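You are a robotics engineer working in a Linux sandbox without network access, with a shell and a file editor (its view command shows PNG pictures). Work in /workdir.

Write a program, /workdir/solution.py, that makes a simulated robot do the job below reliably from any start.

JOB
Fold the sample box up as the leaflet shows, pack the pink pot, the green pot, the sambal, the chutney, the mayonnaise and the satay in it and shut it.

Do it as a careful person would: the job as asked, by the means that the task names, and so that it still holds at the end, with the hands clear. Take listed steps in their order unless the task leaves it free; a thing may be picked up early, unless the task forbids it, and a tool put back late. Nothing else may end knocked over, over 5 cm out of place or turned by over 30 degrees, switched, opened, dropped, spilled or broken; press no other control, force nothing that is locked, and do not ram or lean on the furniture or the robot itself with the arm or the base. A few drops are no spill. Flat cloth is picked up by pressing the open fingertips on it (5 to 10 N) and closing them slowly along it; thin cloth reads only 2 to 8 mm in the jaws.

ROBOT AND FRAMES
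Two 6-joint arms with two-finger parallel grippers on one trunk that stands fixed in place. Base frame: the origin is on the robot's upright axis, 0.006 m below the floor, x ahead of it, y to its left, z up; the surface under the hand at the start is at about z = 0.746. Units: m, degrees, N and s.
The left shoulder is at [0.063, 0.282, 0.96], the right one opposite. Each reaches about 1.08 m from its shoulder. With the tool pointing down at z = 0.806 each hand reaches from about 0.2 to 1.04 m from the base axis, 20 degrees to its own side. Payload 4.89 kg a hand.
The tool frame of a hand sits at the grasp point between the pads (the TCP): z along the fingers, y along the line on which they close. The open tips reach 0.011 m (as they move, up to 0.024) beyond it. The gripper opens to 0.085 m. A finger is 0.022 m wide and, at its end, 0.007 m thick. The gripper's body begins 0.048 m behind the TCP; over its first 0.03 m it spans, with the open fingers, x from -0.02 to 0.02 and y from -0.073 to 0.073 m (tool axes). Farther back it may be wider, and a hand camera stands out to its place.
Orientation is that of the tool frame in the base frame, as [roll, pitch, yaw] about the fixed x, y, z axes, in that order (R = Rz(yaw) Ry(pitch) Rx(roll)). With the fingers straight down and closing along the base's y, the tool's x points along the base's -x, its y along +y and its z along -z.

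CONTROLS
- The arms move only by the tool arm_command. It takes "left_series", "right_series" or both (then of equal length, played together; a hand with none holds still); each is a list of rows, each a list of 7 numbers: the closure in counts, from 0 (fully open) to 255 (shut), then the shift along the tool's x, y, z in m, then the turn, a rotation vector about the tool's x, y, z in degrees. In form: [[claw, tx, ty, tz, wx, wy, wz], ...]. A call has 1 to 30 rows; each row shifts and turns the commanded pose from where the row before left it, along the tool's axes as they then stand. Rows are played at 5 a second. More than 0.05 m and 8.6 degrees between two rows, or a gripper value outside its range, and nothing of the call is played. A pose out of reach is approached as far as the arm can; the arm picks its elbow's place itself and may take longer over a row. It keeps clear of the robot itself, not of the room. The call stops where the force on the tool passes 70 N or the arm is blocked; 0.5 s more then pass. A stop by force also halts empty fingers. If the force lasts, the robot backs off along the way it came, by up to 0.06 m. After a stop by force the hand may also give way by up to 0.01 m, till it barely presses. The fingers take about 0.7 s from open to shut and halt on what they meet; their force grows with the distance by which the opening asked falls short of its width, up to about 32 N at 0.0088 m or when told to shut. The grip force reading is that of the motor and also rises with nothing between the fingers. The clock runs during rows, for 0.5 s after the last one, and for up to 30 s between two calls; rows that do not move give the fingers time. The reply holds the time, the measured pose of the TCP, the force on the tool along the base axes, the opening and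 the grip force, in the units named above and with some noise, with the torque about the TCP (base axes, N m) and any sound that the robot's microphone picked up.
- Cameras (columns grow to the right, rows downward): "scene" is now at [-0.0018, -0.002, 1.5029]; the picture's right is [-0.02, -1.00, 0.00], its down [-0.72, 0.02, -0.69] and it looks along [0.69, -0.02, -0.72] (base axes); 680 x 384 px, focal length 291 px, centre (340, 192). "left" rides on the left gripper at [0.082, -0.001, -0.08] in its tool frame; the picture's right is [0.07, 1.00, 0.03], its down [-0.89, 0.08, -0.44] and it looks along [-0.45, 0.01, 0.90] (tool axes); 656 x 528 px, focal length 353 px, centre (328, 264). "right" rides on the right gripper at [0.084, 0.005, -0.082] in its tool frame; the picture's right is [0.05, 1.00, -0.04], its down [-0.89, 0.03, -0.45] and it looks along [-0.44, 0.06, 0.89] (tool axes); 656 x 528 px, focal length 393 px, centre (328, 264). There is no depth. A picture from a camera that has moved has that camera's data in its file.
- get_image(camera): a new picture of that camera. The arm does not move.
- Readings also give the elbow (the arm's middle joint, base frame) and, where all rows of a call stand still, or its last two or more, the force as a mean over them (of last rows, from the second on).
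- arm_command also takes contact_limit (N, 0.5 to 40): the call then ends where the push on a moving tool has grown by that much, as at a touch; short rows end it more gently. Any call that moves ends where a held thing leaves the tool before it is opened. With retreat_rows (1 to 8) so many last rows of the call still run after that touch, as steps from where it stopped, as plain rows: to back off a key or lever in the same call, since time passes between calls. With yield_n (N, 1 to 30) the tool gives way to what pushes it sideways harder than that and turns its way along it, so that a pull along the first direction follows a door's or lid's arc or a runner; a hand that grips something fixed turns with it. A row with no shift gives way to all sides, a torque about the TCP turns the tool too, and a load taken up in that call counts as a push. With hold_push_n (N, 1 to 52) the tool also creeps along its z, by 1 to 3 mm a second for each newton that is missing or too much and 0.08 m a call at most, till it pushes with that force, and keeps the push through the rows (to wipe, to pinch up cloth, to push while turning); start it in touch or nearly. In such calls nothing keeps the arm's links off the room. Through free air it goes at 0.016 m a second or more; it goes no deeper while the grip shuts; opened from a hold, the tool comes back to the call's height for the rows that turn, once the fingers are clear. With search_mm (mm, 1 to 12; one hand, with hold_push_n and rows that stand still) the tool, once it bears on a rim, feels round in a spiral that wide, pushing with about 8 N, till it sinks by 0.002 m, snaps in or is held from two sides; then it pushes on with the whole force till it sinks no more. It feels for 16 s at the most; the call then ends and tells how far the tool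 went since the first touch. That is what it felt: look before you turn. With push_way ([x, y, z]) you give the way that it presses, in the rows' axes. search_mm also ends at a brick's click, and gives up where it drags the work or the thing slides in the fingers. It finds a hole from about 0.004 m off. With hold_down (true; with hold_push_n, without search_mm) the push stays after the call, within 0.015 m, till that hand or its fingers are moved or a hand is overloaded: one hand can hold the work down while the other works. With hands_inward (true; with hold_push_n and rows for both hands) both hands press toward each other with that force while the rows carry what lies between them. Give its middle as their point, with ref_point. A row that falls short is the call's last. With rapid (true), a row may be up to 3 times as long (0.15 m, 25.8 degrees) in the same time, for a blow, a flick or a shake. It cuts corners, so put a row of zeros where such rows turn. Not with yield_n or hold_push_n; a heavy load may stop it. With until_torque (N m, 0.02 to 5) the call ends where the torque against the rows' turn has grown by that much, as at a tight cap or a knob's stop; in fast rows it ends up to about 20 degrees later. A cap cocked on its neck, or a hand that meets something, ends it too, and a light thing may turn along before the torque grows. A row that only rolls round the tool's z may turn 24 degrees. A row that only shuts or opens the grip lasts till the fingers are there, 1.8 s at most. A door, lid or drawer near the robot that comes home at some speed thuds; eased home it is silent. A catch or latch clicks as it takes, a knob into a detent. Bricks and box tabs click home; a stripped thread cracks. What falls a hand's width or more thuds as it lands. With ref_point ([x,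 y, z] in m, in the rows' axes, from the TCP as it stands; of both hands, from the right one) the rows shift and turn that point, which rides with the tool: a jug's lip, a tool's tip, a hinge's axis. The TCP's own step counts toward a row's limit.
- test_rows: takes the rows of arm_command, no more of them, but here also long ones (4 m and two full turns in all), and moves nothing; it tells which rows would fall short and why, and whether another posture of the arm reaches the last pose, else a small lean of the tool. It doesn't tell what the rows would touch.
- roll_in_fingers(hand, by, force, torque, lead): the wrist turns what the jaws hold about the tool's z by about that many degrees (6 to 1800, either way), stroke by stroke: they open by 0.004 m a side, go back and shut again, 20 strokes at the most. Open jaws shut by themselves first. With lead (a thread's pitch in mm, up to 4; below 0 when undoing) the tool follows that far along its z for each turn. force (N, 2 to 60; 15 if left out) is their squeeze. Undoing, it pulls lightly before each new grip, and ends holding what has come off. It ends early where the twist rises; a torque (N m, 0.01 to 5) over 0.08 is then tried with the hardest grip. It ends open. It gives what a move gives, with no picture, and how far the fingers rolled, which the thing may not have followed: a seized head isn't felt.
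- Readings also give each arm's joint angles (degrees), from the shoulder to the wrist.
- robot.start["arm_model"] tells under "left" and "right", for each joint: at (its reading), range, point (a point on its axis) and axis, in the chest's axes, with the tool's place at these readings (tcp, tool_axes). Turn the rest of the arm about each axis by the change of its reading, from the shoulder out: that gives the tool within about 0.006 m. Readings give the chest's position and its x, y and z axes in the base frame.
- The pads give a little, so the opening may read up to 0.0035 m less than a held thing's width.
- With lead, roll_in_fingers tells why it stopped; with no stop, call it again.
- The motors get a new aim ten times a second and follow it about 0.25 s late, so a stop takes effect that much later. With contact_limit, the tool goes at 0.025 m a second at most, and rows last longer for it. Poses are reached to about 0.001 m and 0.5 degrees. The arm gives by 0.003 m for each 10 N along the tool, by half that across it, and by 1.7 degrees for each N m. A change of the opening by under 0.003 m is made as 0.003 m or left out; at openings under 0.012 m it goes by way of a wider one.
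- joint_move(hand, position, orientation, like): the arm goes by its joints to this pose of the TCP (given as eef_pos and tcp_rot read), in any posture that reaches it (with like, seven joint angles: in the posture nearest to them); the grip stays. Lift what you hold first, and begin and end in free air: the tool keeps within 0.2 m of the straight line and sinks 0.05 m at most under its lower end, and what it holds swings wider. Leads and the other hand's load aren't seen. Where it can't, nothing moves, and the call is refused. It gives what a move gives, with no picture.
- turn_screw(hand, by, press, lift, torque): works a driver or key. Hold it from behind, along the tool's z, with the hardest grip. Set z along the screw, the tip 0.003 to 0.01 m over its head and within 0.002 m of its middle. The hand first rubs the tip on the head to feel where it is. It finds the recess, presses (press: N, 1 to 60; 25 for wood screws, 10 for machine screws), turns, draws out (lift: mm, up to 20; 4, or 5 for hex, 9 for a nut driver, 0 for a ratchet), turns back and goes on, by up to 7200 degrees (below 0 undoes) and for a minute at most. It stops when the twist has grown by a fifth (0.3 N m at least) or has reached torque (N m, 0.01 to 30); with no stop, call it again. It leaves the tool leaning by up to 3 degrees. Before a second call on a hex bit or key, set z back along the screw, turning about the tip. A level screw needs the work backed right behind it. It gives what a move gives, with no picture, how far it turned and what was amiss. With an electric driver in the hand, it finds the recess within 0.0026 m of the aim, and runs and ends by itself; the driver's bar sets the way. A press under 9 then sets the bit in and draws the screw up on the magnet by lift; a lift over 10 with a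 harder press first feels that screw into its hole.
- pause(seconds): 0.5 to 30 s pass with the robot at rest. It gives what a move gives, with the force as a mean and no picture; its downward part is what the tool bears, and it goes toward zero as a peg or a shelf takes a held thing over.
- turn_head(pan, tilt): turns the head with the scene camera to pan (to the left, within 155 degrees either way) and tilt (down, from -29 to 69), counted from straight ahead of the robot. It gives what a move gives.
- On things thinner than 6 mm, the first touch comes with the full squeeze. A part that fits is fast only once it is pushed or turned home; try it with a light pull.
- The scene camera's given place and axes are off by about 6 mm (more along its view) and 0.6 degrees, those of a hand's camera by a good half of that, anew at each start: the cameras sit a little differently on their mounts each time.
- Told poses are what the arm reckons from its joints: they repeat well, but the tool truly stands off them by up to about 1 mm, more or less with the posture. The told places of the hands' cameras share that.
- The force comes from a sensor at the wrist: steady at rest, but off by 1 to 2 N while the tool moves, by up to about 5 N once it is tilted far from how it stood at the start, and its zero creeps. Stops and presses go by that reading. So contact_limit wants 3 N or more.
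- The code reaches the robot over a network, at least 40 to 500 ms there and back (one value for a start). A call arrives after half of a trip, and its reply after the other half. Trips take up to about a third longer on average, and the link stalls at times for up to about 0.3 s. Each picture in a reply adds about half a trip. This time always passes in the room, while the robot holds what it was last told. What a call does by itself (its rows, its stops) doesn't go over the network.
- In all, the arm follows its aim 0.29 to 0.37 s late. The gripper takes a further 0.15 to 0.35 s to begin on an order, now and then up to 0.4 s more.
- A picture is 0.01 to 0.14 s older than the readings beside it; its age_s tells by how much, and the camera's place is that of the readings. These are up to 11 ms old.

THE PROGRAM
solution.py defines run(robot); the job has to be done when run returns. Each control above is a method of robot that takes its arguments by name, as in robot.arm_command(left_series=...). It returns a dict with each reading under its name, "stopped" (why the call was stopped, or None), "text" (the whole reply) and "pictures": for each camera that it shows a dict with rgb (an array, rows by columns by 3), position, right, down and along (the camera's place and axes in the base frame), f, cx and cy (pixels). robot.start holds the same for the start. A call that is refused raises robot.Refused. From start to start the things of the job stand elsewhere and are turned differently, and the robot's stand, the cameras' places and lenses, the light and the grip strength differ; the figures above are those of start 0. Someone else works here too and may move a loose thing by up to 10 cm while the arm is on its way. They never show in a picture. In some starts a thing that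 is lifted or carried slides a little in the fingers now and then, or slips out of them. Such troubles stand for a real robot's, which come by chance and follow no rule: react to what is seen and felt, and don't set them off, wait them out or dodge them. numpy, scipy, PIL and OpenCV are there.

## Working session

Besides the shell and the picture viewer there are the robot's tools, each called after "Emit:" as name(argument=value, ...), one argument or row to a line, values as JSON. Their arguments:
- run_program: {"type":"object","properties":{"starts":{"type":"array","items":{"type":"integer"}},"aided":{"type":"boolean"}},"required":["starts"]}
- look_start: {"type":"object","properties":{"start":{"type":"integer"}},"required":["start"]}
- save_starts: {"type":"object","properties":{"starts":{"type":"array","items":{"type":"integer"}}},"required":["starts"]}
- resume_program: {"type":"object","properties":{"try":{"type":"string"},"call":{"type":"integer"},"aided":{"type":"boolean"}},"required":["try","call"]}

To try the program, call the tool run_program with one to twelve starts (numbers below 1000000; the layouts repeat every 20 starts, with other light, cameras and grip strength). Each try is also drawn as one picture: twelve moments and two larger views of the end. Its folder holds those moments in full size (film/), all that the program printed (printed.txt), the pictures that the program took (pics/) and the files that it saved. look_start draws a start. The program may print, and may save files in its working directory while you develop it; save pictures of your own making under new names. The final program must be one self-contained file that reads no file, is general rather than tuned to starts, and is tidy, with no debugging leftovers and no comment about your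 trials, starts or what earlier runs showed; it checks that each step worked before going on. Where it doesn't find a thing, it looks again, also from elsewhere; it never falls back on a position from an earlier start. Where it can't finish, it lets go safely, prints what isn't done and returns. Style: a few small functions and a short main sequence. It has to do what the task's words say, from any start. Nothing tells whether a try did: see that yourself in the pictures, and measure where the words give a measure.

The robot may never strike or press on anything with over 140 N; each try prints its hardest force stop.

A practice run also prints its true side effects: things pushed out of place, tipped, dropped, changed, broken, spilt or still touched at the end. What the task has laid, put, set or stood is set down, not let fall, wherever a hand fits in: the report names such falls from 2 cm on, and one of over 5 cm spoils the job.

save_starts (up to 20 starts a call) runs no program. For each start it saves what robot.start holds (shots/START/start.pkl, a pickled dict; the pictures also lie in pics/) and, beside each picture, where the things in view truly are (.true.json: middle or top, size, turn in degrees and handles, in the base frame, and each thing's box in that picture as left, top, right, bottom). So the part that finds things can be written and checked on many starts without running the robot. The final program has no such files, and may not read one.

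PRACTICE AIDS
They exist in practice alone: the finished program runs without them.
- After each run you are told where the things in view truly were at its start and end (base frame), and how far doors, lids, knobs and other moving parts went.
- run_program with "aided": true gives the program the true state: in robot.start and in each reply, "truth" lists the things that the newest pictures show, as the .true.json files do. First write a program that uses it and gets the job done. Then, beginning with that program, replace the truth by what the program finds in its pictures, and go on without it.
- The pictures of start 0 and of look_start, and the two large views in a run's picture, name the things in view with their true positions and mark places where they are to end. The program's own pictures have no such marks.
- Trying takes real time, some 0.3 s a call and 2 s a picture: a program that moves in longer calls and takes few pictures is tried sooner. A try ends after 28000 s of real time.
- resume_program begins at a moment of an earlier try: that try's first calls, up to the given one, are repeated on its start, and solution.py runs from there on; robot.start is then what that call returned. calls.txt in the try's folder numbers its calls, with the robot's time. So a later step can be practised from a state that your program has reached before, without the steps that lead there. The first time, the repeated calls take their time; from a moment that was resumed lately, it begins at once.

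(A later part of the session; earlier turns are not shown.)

```bash
cd /workdir && ls && cat src/10_motion.py && cat src/20_see.py
```

```text
cal_test.py
dev.py
ik.py
lg.sh
lib.py
mk.sh
mont.py
ortho.py
pics
runs
shots
solution.py
src
start0
v
"""Fold the sample box, pack the six pots and shut the lid.

Lengths are in mm and angles in degrees. The box frame has its origin on the table under the
middle of the box's floor, y toward the lid and z up.
"""
import re

import cv2
import numpy as np
from scipy import ndimage
from scipy.optimize import least_squares
from scipy.spatial.transform import Rotation

X, Y, Z = np.eye(3)


class Failure(Exception):
    """A step did not work and could not be put right."""


def vec(*values):
    return np.array(values, float)


def sin(degrees):
    return np.sin(np.radians(degrees))


def cos(degrees):
    return np.cos(np.radians(degrees))


def turn(vector):
    return Rotation.from_rotvec(vector, degrees=True).as_matrix()


# ---------------------------------------------------------------- moving

def pose(tip, lean=(0, 0), spin=0, width=0):
    """A hand pose: the point between the fingertips, the way the wrist leans from upright,
    the spin about the fingers (0: camera toward -x, closing along y) and the opening."""
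    return vec(*tip, *lean[:2], spin, width)


def tool_axes(p):
    return turn(vec(-p[4], p[3], 0)) @ turn(p[5] * Z) @ np.diag([-1, 1, -1])


def tip_reach(width):
    """How far the fingertips stand beyond the TCP."""
    return 24.3 - 0.97 * (56.93 - np.sqrt(57.15 ** 2 - (width / 2 - 5) ** 2))


def pad_pose(tip, outward, lean, spin, width):
    """The pose that puts the tip of the pad on the outward side at this point."""
    p = pose(tip, lean, spin, width)
    across = tool_axes(p)[:, 1]
    p[:3] -= np.sign(across @ outward) * across * width / 2
    return p


class Frame:
    """A place and a turn on the table."""

    def __init__(self, origin, yaw):
        self.origin, self.yaw = vec(*origin), yaw

    def to_base(self, points):
        return self.origin + np.asarray(points) @ turn(self.yaw * Z).T

    def from_base(self, points):
        return (np.asarray(points) - self.origin) @ turn(self.yaw * Z)

    def place(self, p):
        return pose(self.to_base(p[:3]), turn(self.yaw * Z)[:2, :2] @ p[3:5], p[5] + self.yaw, p[6])


class Hand:
    """One arm with its gripper and camera."""

    def __init__(self, robot, name):
        self.robot, self.name, self.reply = robot, name, robot.start
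        self.shoulder = 1000 * vec(*robot.start["arm_model"][name]["point"][0])
        self.mount = np.zeros(7)
        self.aim = self.measured()

    def read(self, what):
        return np.array(self.reply[f"{self.name}_{what}"], float)

    def tcp(self):
        axes = Rotation.from_euler("xyz", self.read("tcp_rot"), degrees=True).as_matrix()
        return 1000 * self.read("eef_pos"), axes

    def measured(self):
        (tcp, axes), width = self.tcp(), np.clip(1000 * self.read("width"), 0, 85)
        way = -axes[:2, 2]
        lean = way / max(np.hypot(*way), 1e-9) * np.degrees(np.arccos(min(1, -axes[2, 2])))
        rest = turn(vec(lean[1], -lean[0], 0)) @ -axes[:, 0]
        spin = np.degrees(np.arctan2(rest[1], rest[0]))
        return pose(tcp + axes[:, 2] * tip_reach(width), lean, spin, width)

    def force(self):
        return np.linalg.norm(self.read("wrist_force"))

    def move(self, *poses, step=35, **options):
        """Goes through the poses (base frame) in rows of at most step mm."""
        path = [self.aim]
        for p in poses:
            change = p - path[-1]
            rows = max(1, np.linalg.norm(change[:3]) / step, np.linalg.norm(change[3:6]) / min(step, 7))
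            path += list(np.linspace(path[-1], p, int(np.ceil(rows)) + 1)[1:])
        path = path[1:]
        while path:
            part = path[:30]
            rows = [row_between(a, b) for a, b in zip([self.aim] + part, part)]
            self.reply = self.robot.arm_command(**{f"{self.name}_series": rows}, **options)
            self.aim, stopped = part[-1].copy(), self.reply["stopped"]
            if stopped or "out of reach" in self.reply["text"]:
                self.aim[:6] = self.measured()[:6]
                if "held thing" not in str(stopped):
                    return False
                part = part[:max(1, int(re.search(r"row (\d+)", self.reply["text"])[1]) - 1)]
            path = path[len(part):]
        return True

    def shift(self, by, **options):
        return self.move(self.aim + pose(by), **options)

    def grip(self, width, rows=4):
        """Sets the opening while the fingertips keep their height; returns the opening read."""
        self.move(*[vec(*self.aim[:6], width)] * rows)
        return 1000 * self.read("width")

    def wait(self, seconds):
        self.reply = self.robot.pause(seconds=seconds)

    def look(self):
        return View(self.robot.get_image(camera=self.name)["pictures"][self.name], self)


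def row_between(a, b):
    axes_a, axes_b = tool_axes(a), tool_axes(b)
    shift = b[:3] - axes_b[:, 2] * tip_reach(b[6]) - a[:3] + axes_a[:, 2] * tip_reach(a[6])
    twist = Rotation.from_matrix(axes_a.T @ axes_b).as_rotvec(degrees=True)
    return [float(v) for v in (np.clip(255 - 3 * b[6], 0, 255), *(shift @ axes_a / 1000), *twist)]


def gaze(target, distance, lean=(0, 0), spin=0):
    """The pose from which the hand's camera has the target in the part of its view that the fingers leave free."""
    p = pose(target, lean, spin)
    p[:3] -= tool_axes(p) @ vec(82 - distance * sin(14), 0, distance * cos(14) - 104)
    return p


# ---------------------------------------------------------------- seeing

class View:
    """A picture with its camera. A hand's camera is corrected by its mount: shift, turn and edge bias."""

    def __init__(self, picture, hand=None):
        self.rgb = np.asarray(picture["rgb"], np.float32)
        self.told_place = 1000 * vec(*picture["position"])
        self.told_axes = np.column_stack([picture[k] for k in ("right", "down", "along")])
        self.focal, self.centre = picture["f"], vec(picture["cx"], picture["cy"]) - 0.5
        self.mount = hand.mount if hand else np.zeros(7)

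    def place(self):
        return self.told_place + self.told_axes @ self.mount[:3]

    def project(self, points):
        local = (points - self.place()) @ self.told_axes @ turn(self.mount[3:6])
        return self.centre + self.focal * local[..., :2] / np.maximum(local[..., 2:], 1)

    def colours(self, pixels):
        """Colours at these pixels, NaN outside the picture."""
        at = np.moveaxis(pixels[..., ::-1], -1, 0)
        return np.stack([ndimage.map_coordinates(self.rgb[..., c], at, order=1, cval=np.nan) for c in range(3)], -1)

    def plan(self, middle, half, cell):
        """A level square around the middle as seen from straight above, and its points."""
        steps = np.arange(-half, half, cell)
        points = middle + steps[:, None, None] * X + steps[:, None] * Y
        return self.colours(self.project(points)), points


def warmth(rgb):
    """High on brown card and low on the grey table, whatever the light."""
    return np.log((rgb[..., 0] + 8) / (rgb[..., 2] + 8))


def edge_points(z, *lines):
    """Points with outward normals along level, counter-clockwise lines of card edges and their mirror images."""
    edges = []
    for line in lines:
        for a, b in zip(line, line[1:]):
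            a, length = vec(*a, z), np.linalg.norm(np.subtract(b, a))
            way = (vec(*b, z) - a) / length
            edges += [[*a + s * way, *np.cross(way, Z)] for s in np.arange(3, length - 2.9, 3)]
    return np.vstack([edges, np.multiply(edges, (-1, 1, 1, -1, 1, 1))])


FRONT_EDGES = edge_points(3, [(0, -173.3), (38, -173.3), (39.5, -176.5), (72, -176.5), (73.5, -173.3),
                              (96, -173.3), (98.7, -142)])
SIDE_EDGES = edge_points(3, [(105, -135.2), (133, -135.2), (143, -114), (143, -79), (144.7, -78), (144.7, 78),
                             (143, 79), (143, 108), (132.6, 128.3), (118, 128.3)])
LID_EDGES = edge_points(3, [(123, 149), (132.7, 170), (132.7, 257), (102, 269)], [(91, 283), (81, 312.1), (0, 312.1)])
BLANK_EDGES = np.vstack([FRONT_EDGES, SIDE_EDGES, LID_EDGES])
RIM_EDGES = edge_points(45, [(0, -83.4), (100, -83.4)], [(104, -75), (104, 70)])


def spot_box(view, edges, middle, half, yaws):
    """The rough frame in which these edges best match the borders of card around the middle."""
    cell, size = 4, 90
    rgb, points = view.plan(middle + edges[0, 2] * Z, half + cell * size, cell)
    slope = np.nan_to_num(np.stack(np.gradient(ndimage.gaussian_filter(warmth(rgb), 1.2, truncate=2)), -1))
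    slope = np.float32(slope / np.sqrt((slope ** 2).sum(-1, keepdims=True) + 0.005))
    best = (-np.inf, None)
    for yaw in yaws:
        shape = np.zeros((2 * size + 1, 2 * size + 1, 2), np.float32)
        i, j, _ = np.rint(turn(yaw * Z) @ edges[:, :3].T / cell).astype(int) + size
        shape[i, j] = -(edges[:, 3:] @ turn(yaw * Z).T)[:, :2]
        score = cv2.matchTemplate(slope, shape, cv2.TM_CCORR) / (shape ** 2).sum()
        i, j = np.unravel_index(score.argmax(), score.shape)
        if score[i, j] > best[0]:
            best = score[i, j], Frame((*points[i + size, j + size, :2], middle[2]), yaw)
    return best[1]


def across_edges(view, points, along, outward):
    """The pixels of edge points and the unit steps in the picture that cross the edge outward."""
    pixels = view.project(points)
    way = (view.project(points + along) - pixels)[..., ::-1] * (1, -1)
    way *= np.sign(((view.project(points + outward) - pixels) * way).sum(-1, keepdims=True))
    return pixels, way / np.maximum(np.linalg.norm(way, axis=-1, keepdims=True), 1e-9)


def find_edges(view, box, edges, reach):
    """Seeks the step from card to table within reach pixels of each edge point.
    Returns the points that were found, their pixels and the directions searched."""
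    points, outward = box.to_base(edges[:, :3]), box.to_base(edges[:, 3:]) - box.origin
    pixels, way = across_edges(view, points, np.cross(Z, outward), outward)
    steps, each = np.arange(-reach - 5, reach + 5.1, 0.5), np.arange(len(edges))
    strip = pixels[:, None] + steps[:, None] * way[:, None]
    rgb = np.mean([view.colours(strip + s * way[:, None, ::-1] * (1, -1)) for s in (-1.5, 0, 1.5)], 0)
    good, rgb = np.isfinite(rgb).all((1, 2)), np.nan_to_num(rgb)
    smooth = ndimage.uniform_filter1d(rgb, 7, axis=1)
    drop = warmth(smooth[:, 4:-16]) - warmth(smooth[:, 16:-4])
    slope = -ndimage.gaussian_filter1d(rgb @ vec(1.3, 0, -1), 2, axis=1, order=1)
    at = (slope[:, 10:-10] * np.clip(drop, 0, 0.3)).argmax(1) + 10
    low, top, high = (slope[each, at + k] for k in (-1, 0, 1))
    found = steps[at] + np.clip(0.25 * (high - low) / np.maximum(2 * top - low - high, 1e-6), -0.5, 0.5)
    good &= (drop[each, at - 10] > 0.2) & (top > 1)
    good &= ((view.place() - points) * outward).sum(1) < 20              # the cut face is out of sight
    good &= smooth[each, at + 6, 2] > 0.55 * smooth[each, at - 6, 2]     # table beyond it, not a black finger
    return edges[good], (pixels + found[:, None] * way)[good], way[good]


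def misfit(views, box, found):
    return np.concatenate([((view.project(box.to_base(edges[:, :3])) - pixels) * way).sum(1) + view.mount[6]
                           for view, (edges, pixels, way) in zip(views, found)])


def fit_box(views, box, edges, calibrate=False):
    """Fits the box's frame, and if asked the camera's mount, to the edges. None if too few agree with it."""
    mount = views[0].mount[:7 * calibrate]

    def trial(x):
        mount[:] = x[3:]
        return Frame((*x[:2], box.origin[2]), x[2])

    x = prior = vec(*box.origin[:2], box.yaw, *mount)
    spread = vec(20, 20, 10, 3, 3, 3, 0.4, 0.4, 0.4, 1)[:len(x)]
    for reach in (16, 8, 4, 3):
        found = [find_edges(view, trial(x), edges, reach) for view in views]
        x = least_squares(lambda x: np.r_[misfit(views, trial(x), found), (x - prior) / spread],
                          x, loss="cauchy", f_scale=reach / 5).x
    normals = np.vstack([f[0] for f in found])[abs(misfit(views, trial(x), found)) < 1.5, 3:5]
    support = (normals ** 2).sum(0) / (edges[:, 3:5] ** 2).sum(0) / len(views)
    LOG("   fit", x, support)  #DEV
    return trial(x) if support.min() > 0.2 else None


def panel_angle(view, box, panel):
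    """How far a panel that is hinged on a level crease stands up, by its free edge against the table."""
    angles, along = np.arange(0, 116), np.cross(Z, panel.outward)
    tips = np.array([panel.point(a, panel.length) for a in angles])
    points = box.to_base(tips[:, None] + np.linspace(-38, 38, 30)[:, None] * along)
    pixels, way = across_edges(view, points, *(box.to_base([along, panel.outward]) - box.origin))
    drop = sum(warmth(view.colours(pixels - k * way)) - warmth(view.colours(pixels + k * way)) for k in (1, 2, 4))
    return angles[np.nan_to_num(drop).mean(1).argmax()]


def slopes(image, blur, faint):
    """The image's gradient, cut to length 1 where it is well over faint."""
    slope = np.nan_to_num(np.stack(np.gradient(ndimage.gaussian_filter(image, blur, truncate=2)), -1))
    return np.float32(slope / np.sqrt((slope ** 2).sum(-1, keepdims=True) + faint ** 2))


def find_pots(view, middle, half, cell=1.5):
    """Middles of the pots' lids, best first: each shows a white disc, the label or the whole lid."""
    size = int(30 / cell)
    rgb, points = view.plan(middle + POT_HEIGHT * Z, half + 30, cell)
    slope = slopes(np.log(rgb.min(-1) + 10), 1, 0.02 * cell)
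    offsets = np.moveaxis(np.mgrid[-size:size + 1, -size:size + 1], 0, -1) * cell
    distance = np.linalg.norm(offsets, axis=-1, keepdims=True) + 1e-6
    rings = [np.exp(-((distance - radius) / cell) ** 2) for radius in np.arange(15, 27.1, cell / 2)]
    score = np.max([cv2.matchTemplate(slope, np.float32(-offsets / distance * ring / ring.sum()), cv2.TM_CCORR)
                    for ring in rings], 0)
    peaks = (score == ndimage.maximum_filter(score, 2 * size)) & (score > 0.88)
    return points[size:-size, size:-size][peaks][np.argsort(-score[peaks])]


def find_leaflet(view, table):
    """The frame of the leaflet's foot, a long straight step from table to white; x points away from the robot."""
    cell, size = 4, 52
    rgb, points = view.plan(vec(850, 200, table), 420, cell)
    slope, best = slopes(np.log(rgb.min(-1) + 10), 1.5, 0.04), (0.4, None)
    for yaw in range(-30, 31):
        shape = np.zeros((2 * size + 1, 2 * size + 1, 2), np.float32)
        i, j, _ = np.rint(np.outer(turn(yaw * Z)[:, 1], np.arange(-50, 51))).astype(int) + size
        shape[i, j] = cos(yaw), sin(yaw)
        score = cv2.matchTemplate(slope, shape, cv2.TM_CCORR) / (shape ** 2).sum()
        i, j = np.unravel_index(score.argmax(), score.shape)
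        if score[i, j] > best[0]:
            best = score[i, j], Frame(points[i + size, j + size], yaw)
    return best[1]


POT_HEIGHT = 30
```

```bash
cd /workdir && cat src/30_fold.py && cat src/40_steps.py && cat src/80_dev.py && cat mk.sh lg.sh dev.py
```

```text
# ---------------------------------------------------------------- folding

class Panel:
    """A panel that lies flat at first: the middle of its crease, the way to its free edge and how far that is."""

    def __init__(self, name, crease, outward, length):
        self.name, self.crease, self.outward, self.length = name, vec(*crease, 0), outward, length

    def point(self, angle, radius):
        """A point of its outer face when it is folded up by this angle."""
        return self.crease + (radius * cos(angle) + 1.5 * sin(angle)) * self.outward \
            + (1.5 + radius * sin(angle) - 1.5 * cos(angle)) * Z

    def pad(self, out, height, lean):
        """The open hand astride the free edge, with its outer pad so far out from the crease and so high."""
        return self.pad_at(self.crease + out * self.outward + height * Z, lean)

    def pad_at(self, point, lean):
        return pad_pose(point, self.outward, lean * self.outward, -90 * abs(self.outward[0]), 55)


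SIDES = [Panel("side", (101.5 * s, 20), s * X, 43.2) for s in (-1, 1)]
WINGS = [Panel("lid wing", (97.3 * s, 213), s * X, 35.4) for s in (-1, 1)]
FLAP = Panel("lid flap", (0, 277.8), Y, 34.3)
FRONT = Panel("front wall", (0, -81.5), -Y, 91.8)
ROLL = Panel("wall top", (0, -115), -Y, 58.3)


class Bench:
    """The two hands and the box between them."""

    def __init__(self, robot):
        self.robot, self.left, self.right = robot, Hand(robot, "left"), Hand(robot, "right")
        self.box, self.edges = None, BLANK_EDGES

    def go(self, hand, *poses, step=35):
        """Moves through poses given in the box frame."""
        if not hand.move(*map(self.box.place, poses), step=step):
            raise Failure(f"the {hand.name} hand was stopped: {hand.reply['stopped'] or 'out of reach'}")

    def rise(self, hand, height):
        hand.shift(max(0, self.box.origin[2] + height - hand.aim[2]) * Z, step=20)

    def come_down(self, hand, p, height=90):
        """Goes to a pose in the box frame from straight above it."""
        self.rise(hand, height)
        self.go(hand, p + pose((0, 0, max(0, height - p[2]))))
        self.go(hand, p, step=12)

    def follow(self, hand, y=60, distance=330, lean=(8, 0)):
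        """Looks where the box lies now; returns the view."""
        self.rise(hand, 110)
        for farther in (0, 70, 0, 140):
            self.go(hand, gaze((0, y, 0), distance + farther, lean))
            view = hand.look()
            box = fit_box([view], self.box, self.edges) or fit_box(
                [view], spot_box(view, self.edges, self.box.origin, 140, self.box.yaw + np.arange(-44, 45, 2)), self.edges)
            near = box and np.linalg.norm(box.origin - self.box.origin) < 25
            self.box = box or self.box
            if near:
                return view
        raise Failure("the box is lost from sight")

    def hold(self, hand, point, lean=None):
        """Presses the card to the table with shut fingers that lean away from the other hand."""
        lean = 28 * np.sign(hand.shoulder[1]) * Y if lean is None else lean
        spin = np.degrees(np.arctan2(-lean[1], -lean[0]))
        self.come_down(hand, pose((*point, 14), lean, spin))
        self.go(hand, pose((*point, -8), lean, spin), step=4)
        REP("hold", hand)  #DEV


def prise(bench, hand, panel, push):
    """Lifts a flat panel by the friction of a pad on its cut edge, so far that it stays off the table."""
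    edge, radius = panel.length, panel.length - push
    bench.come_down(hand, panel.pad(edge + 6, 8, 7))
    bench.go(hand, panel.pad(edge + 6, -1, 7), panel.pad(radius, -1, 7), step=3)
    REP(" pushed", hand)  #DEV
    bench.go(hand, *[panel.pad(radius * cos(a), radius * sin(a) - 1, 7 + a / 3) for a in range(5, 56, 5)], step=4)
    REP(" lifted", hand)  #DEV
    bench.go(hand, panel.pad(edge + 8, radius * sin(55) + 2, 20), panel.pad(edge + 8, 2, 20), step=8)
    REP(" released", hand)  #DEV


def overfold(bench, hand, panel, over):
    """Goes under a raised panel and pushes it over to this angle, from which it springs back."""
    edge, radius = panel.length, panel.length - 10
    under = [panel.pad(edge - 4, 2, 20), panel.pad(0.8 * edge, 0.29 * edge, 20), panel.pad_at(panel.point(35, radius), 20)]
    arc = [panel.pad_at(panel.point(a, radius), np.clip(42 - 0.4 * a, 8, 20)) for a in np.linspace(50, over, 9)]
    bench.go(hand, *under, *arc, step=5)
    hand.wait(8)
    REP(" over", hand)  #DEV
    bench.go(hand, *arc[::-1], step=7)


def fold_ear(bench, hand, side, end, over):
    """Sweeps an ear of a standing side inward with the shut fingers."""
    def at(angle):
        along, behind = vec(-side * sin(angle), end * cos(angle), 0), vec(side * cos(angle), end * sin(angle), 0)
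        point = vec(side * 106, end * 78.5, 20) + 35 * along + (1.5 + abs(behind) @ (12, 11, 0)) * behind
        return pose(point, spin=-90 * end)

    bench.come_down(hand, at(-15))
    bench.go(hand, *map(at, np.linspace(0, over, 11)), step=8)
    hand.wait(4)
    REP(" ear", hand)  #DEV
    bench.go(hand, *map(at, np.linspace(over, 55, 6)), step=12)


def carry(bench, hand, frames):
    """Slides the pinched box through these frames."""
    grip = Frame((0, 0, 0), -bench.box.yaw).place(hand.aim - pose(bench.box.origin))
    if not hand.move(*[frame.place(grip) for frame in frames], step=6):
        raise Failure("the box could not be slid to a free place")
    bench.box = frames[-1]


# ---------------------------------------------------------------- the steps of the job

def park(bench, hand):
    """Takes a hand up and out of the other's way and the head's view."""
    hand.shift(max(0, 900 - hand.aim[2]) * Z, step=20)
    hand.move(pose((430, 420 * np.sign(hand.shoulder[1]), 1050)))


def survey(bench):
    """A view from the head, set right by where the hands' cameras found the blank."""
    view = View(bench.robot.get_image(camera="scene")["pictures"]["scene"])
    view.told_place += bench.head_error
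    return view


def calibrate(bench, hand, lean):
    """Finds the box and the true seat of the hand's camera together, from several views."""
    middle, views = bench.box.to_base((0, 60, 0)), []
    for distance, spin, aside in ((380, 0, 0), (320, 65, 60), (320, -65, 60), (280, 0, -70)):
        hand.move(gaze(middle - aside * Y, distance, lean, spin))
        views.append(hand.look())
    box = spot_box(views[0], bench.edges, bench.box.origin, 140, bench.box.yaw + np.arange(-30, 31, 2))
    return fit_box(views, box, bench.edges, calibrate=True)


def find_blank(bench):
    """Finds the flat blank from the head, then the table's height by touch, then the blank exactly."""
    left = bench.left
    park(bench, left)
    park(bench, bench.right)
    bench.head_error = np.zeros(3)
    scene = survey(bench)
    bench.box = spot_box(scene, BLANK_EDGES, vec(600, 150, 746), 400, range(-100, 260, 3))
    left.move(pose(bench.box.origin + 120 * Z, width=55))
    left.shift(-95 * Z, step=15)
    left.shift(-50 * Z, step=3, contact_limit=4)
    bench.box.origin[2] = left.measured()[2] - 3
    left.shift(120 * Z)
    seen = fit_box([scene], bench.box, BLANK_EDGES) or bench.box
    bench.box = calibrate(bench, left, (0, 0))
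    bench.head_error = bench.box.origin - seen.origin
    scene.told_place += bench.head_error
    REP("found %s" % bench.head_error)  #DEV
    return find_leaflet(scene, bench.box.origin[2]), find_pots(scene, vec(700, -100, bench.box.origin[2]), 420)


def fold_up(bench, panel, over, least, y):
    """Folds a panel with the left hand till it rests at the least angle or more."""
    hand, angle = bench.left, 0
    for attempt in range(4):
        if angle < 45:
            prise(bench, hand, panel, 8 + 2 * attempt)
        else:
            bench.come_down(hand, panel.pad(panel.length, 6, 20))
        overfold(bench, hand, panel, over)
        angle = panel_angle(bench.follow(hand, y), bench.box, panel)
        REP("%s seen at %d" % (panel.name, angle), hand)  #DEV
        if angle >= least:
            return
        over += 10 * (angle >= 45)
    raise Failure(f"the {panel.name} does not stay up")


def make_room(frame, leaflet, pots, gap):
    """Shifts a frame away from the leaflet and to the left of the pots till the blank clears them."""
    away, left = leaflet.to_base([-X, Y]) - leaflet.origin
    while leaflet.from_base(frame.to_base(BLANK_EDGES[:, :3]))[:, 0].max() > -25:
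        frame.origin += 3 * away
    while (abs(frame.from_base(pots)[:, :2] - (0, 68)) < vec(145, 245) + 26 + gap).all(1).any():
        frame.origin += 3 * left
    return frame


def raise_sides(bench, leaflet, pots):
    """Folds up the side that is easier to get at, slides the blank by it to a free place and folds the other."""
    left, right = bench.left, bench.right
    first, second = SIDES if bench.box.yaw < 55 else SIDES[::-1]
    bench.hold(right, (0, -55), turn(-bench.box.yaw * Z) @ (-28 * Y))
    bench.follow(left)
    bench.edges = np.vstack([FRONT_EDGES, LID_EDGES])
    fold_up(bench, first, 140, 60, 60)
    park(bench, right)
    bench.come_down(left, pose(first.crease + 3 * first.outward + 14 * Z, 10 * first.outward, -90, 40))
    REP("pinch %.1f" % left.grip(0, 7), left)  #DEV
    place = leaflet.to_base(-320 * X)
    place += (110 - place[1]) * vec(-np.tan(np.radians(leaflet.yaw)), 1, 0)
    start, goal = bench.box, make_room(Frame(place, leaflet.yaw + 8), leaflet, pots, 50)
    carry(bench, left, [make_room(Frame(start.origin + s * (goal.origin - start.origin),
                                        start.yaw + s * (goal.yaw - start.yaw)), leaflet, pots, 15)
                        for s in np.linspace(0, 1, 13)])
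    REP("carried %s" % goal.origin, left)  #DEV
    left.grip(50)
    bench.follow(left)
    park(bench, left)
    bench.box = calibrate(bench, right, (0, -15))
    REP("cal right")  #DEV
    bench.hold(right, (0, -55))
    bench.follow(left)
    fold_up(bench, second, 140, 60, 60)


def fold_ears(bench):
    left, right = bench.left, bench.right
    for side in (-1, 1):
        fold_ear(bench, left, side, 1, 143)
    bench.follow(left)
    REP("back ears")  #DEV
    park(bench, right)
    bench.hold(left, (0, 50))
    bench.follow(right, -30, lean=(0, -12))
    for side in (-1, 1):
        fold_ear(bench, right, side, -1, 143)
    bench.follow(right, -30, lean=(0, -12))
    REP("front ears")  #DEV


def raise_front(bench):
    hand = bench.right
    prise(bench, hand, ROLL, 7)
    under = [FRONT.pad(91.5 * cos(a) - s * sin(20), 91.5 * sin(a) - s * cos(20), 20)
             for a, s in ((20, 12), (35, 18), (50, 25), (70, 30), (80, 30), (50, 25), (30, 15))]
    bench.go(hand, FRONT.pad(87, 3, 20), *under, step=8)
    bench.edges = LID_EDGES
    bench.go(hand, pose((0, -150, 110), width=55))
    REP("front up", hand)  #DEV
    bench.go(hand, gaze((0, -30, 0), 330, (0, -12))); hand.look()
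    bench.come_down(hand, pose((0, -170, 40)), 110)
    bench.go(hand, *[pose((0, y, z)) for y, z in ((-135, 45), (-115, 58), (-95, 63), (-80, 68), (-65, 64), (-55, 56), (-50, 49))], step=6)
    hand.look(); REP("roof", hand)  #DEV


import pickle, os
np.set_printoptions(precision=1, suppress=True, linewidth=200)
class D: bench = None; calls = 0; truth = []; heard = []; log = None
def LOG(*a):
    D.log = D.log or open('log.txt', 'w')
    print(*[np.round(x, 2).tolist() if isinstance(x, np.ndarray) else x for x in a], file=D.log, flush=True)
def state():
    b = D.bench
    return dict(box=b.box and (b.box.origin.copy(), b.box.yaw), other={k: v for k, v in vars(b).items() if isinstance(v, (np.ndarray, float, int, list))},
                frames={k: (v.origin.copy(), v.yaw) for k, v in vars(b).items() if isinstance(v, Frame)},
                **{h.name: (h.aim.copy(), h.mount.copy()) for h in (b.left, b.right)})
def REP(tag, *hands):
    b = D.bench; o = ''
    for k in sorted(D.truth, key=lambda k: k['name']):
        if 'now' in k and abs(k['now']) > 0.5: o += ' %s=%.0f' % (''.join(w[0] for w in k['name'].split()[2:]).upper(), k['now'])
        if k['name'] == 'sample box': o += ' err%s y%.1f t%s' % (b.box.from_base(1000 * vec(*k['centre'])), k['yaw'] - b.box.yaw, k['tilt'])
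    LOG(D.calls, tag, ' '.join('%s%s w%.1f F%s' % (h.name[0], b.box.from_base(h.measured()[:3]), h.measured()[6], h.read('wrist_force') @ turn(b.box.yaw * Z)) for h in hands), o, *D.heard)
    D.heard = []; os.makedirs('st', exist_ok=True); pickle.dump(state(), open('st/%d.pkl' % D.calls, 'wb'))
class Spy:
    def __init__(s, r): s.r = r; s.start = r.start; s.Refused = r.Refused
    def __getattr__(s, n):
        def f(**k):
            r = getattr(s.r, n)(**k); D.calls += 1; D.truth = r.get('truth') or D.truth
            D.heard += [l[:160] for l in r['text'].split('\n') if ('heard' in l or 'stopped' in l or 'reach' in l or 'clear' in l) and 'as much as was asked' not in l]
            if n == 'get_image':
                os.makedirs('st', exist_ok=True); pickle.dump((r['pictures'][k['camera']], r.get('truth'), state()), open('st/p%03d_%s.pkl' % (D.calls, k['camera']), 'wb'))
            return r
        return f
_init = Bench.__init__
def _new(self, robot):
    D.bench = self; _init(self, Spy(robot))
Bench.__init__ = _new
def resume(robot, name, call):
    b = Bench(robot); s = pickle.load(open('/workdir/runs/%s/st/%d.pkl' % (name, call), 'rb')); D.calls = call
    vars(b).update(s['other']); vars(b).update({k: Frame(*v) for k, v in s['frames'].items()})
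    for h in (b.left, b.right): h.aim, h.mount = s[h.name]
    return b

#!/bin/bash
cat /workdir/src/[1-8]*.py - > /workdir/solution.py; python3 -m pyflakes /workdir/solution.py 2>/dev/null; python3 /workdir/solution.py
#!/bin/bash
for d in /workdir/runs/$1*; do echo == $d; grep -v '^   fit' $d/log.txt | tr -s ' ' | sed 's/\[ /[/g' | cut -c1-230 | tail -${2:-100}; done
import glob,json,numpy as np
from PIL import Image
exec(''.join(open(f).read() for f in sorted(glob.glob('/workdir/src/[1-8]*.py'))))
np.set_printoptions(precision=2,suppress=True,linewidth=200)
def pic(f):
    c=json.load(open(f[:-4]+'.json')); c['rgb']=np.array(Image.open(f).convert('RGB')); return c
def truth(f): return {k['name']:k for k in json.load(open(f[:-4]+'.true.json'))['things']}
def save(ims,cols,out='/workdir/v/a.png'):
    ims=[np.nan_to_num(i).clip(0,255).astype('uint8') for i in ims]; ims+=[ims[0]*0]*(-len(ims)%cols)
    Image.fromarray(np.vstack([np.hstack(ims[i:i+cols]) for i in range(0,len(ims),cols)])).save(out)
import types,sys
def LOG(*a): print(*[np.round(x, 2).tolist() if isinstance(x, np.ndarray) else x for x in a])
np.set_printoptions(precision=2)
def shot(run,n):
    f=glob.glob('/workdir/runs/%s*/st/p%03d_*.pkl'%(run,n))[0]; p,t,s=pickle.load(open(f,'rb')); cam=f[:-4].split('_')[-1]
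    v=View(p,types.SimpleNamespace(mount=s[cam][1]) if cam in s else None)
    return v,s['box'] and Frame(*s['box']),{k['name']:k for k in t or []}
def sheet(run,ns,cols=3,scale=1):
    ims=[]
    for n in ns:
        im=np.zeros((528,680,3),'uint8'); r=shot(run,n)[0].rgb; im[:r.shape[0],:r.shape[1]]=r
        im=cv2.resize(im,None,fx=scale,fy=scale,interpolation=cv2.INTER_AREA); cv2.putText(im,str(n),(3,15),0,.5,(255,255,0)); ims.append(im)
    save(ims,cols)
```

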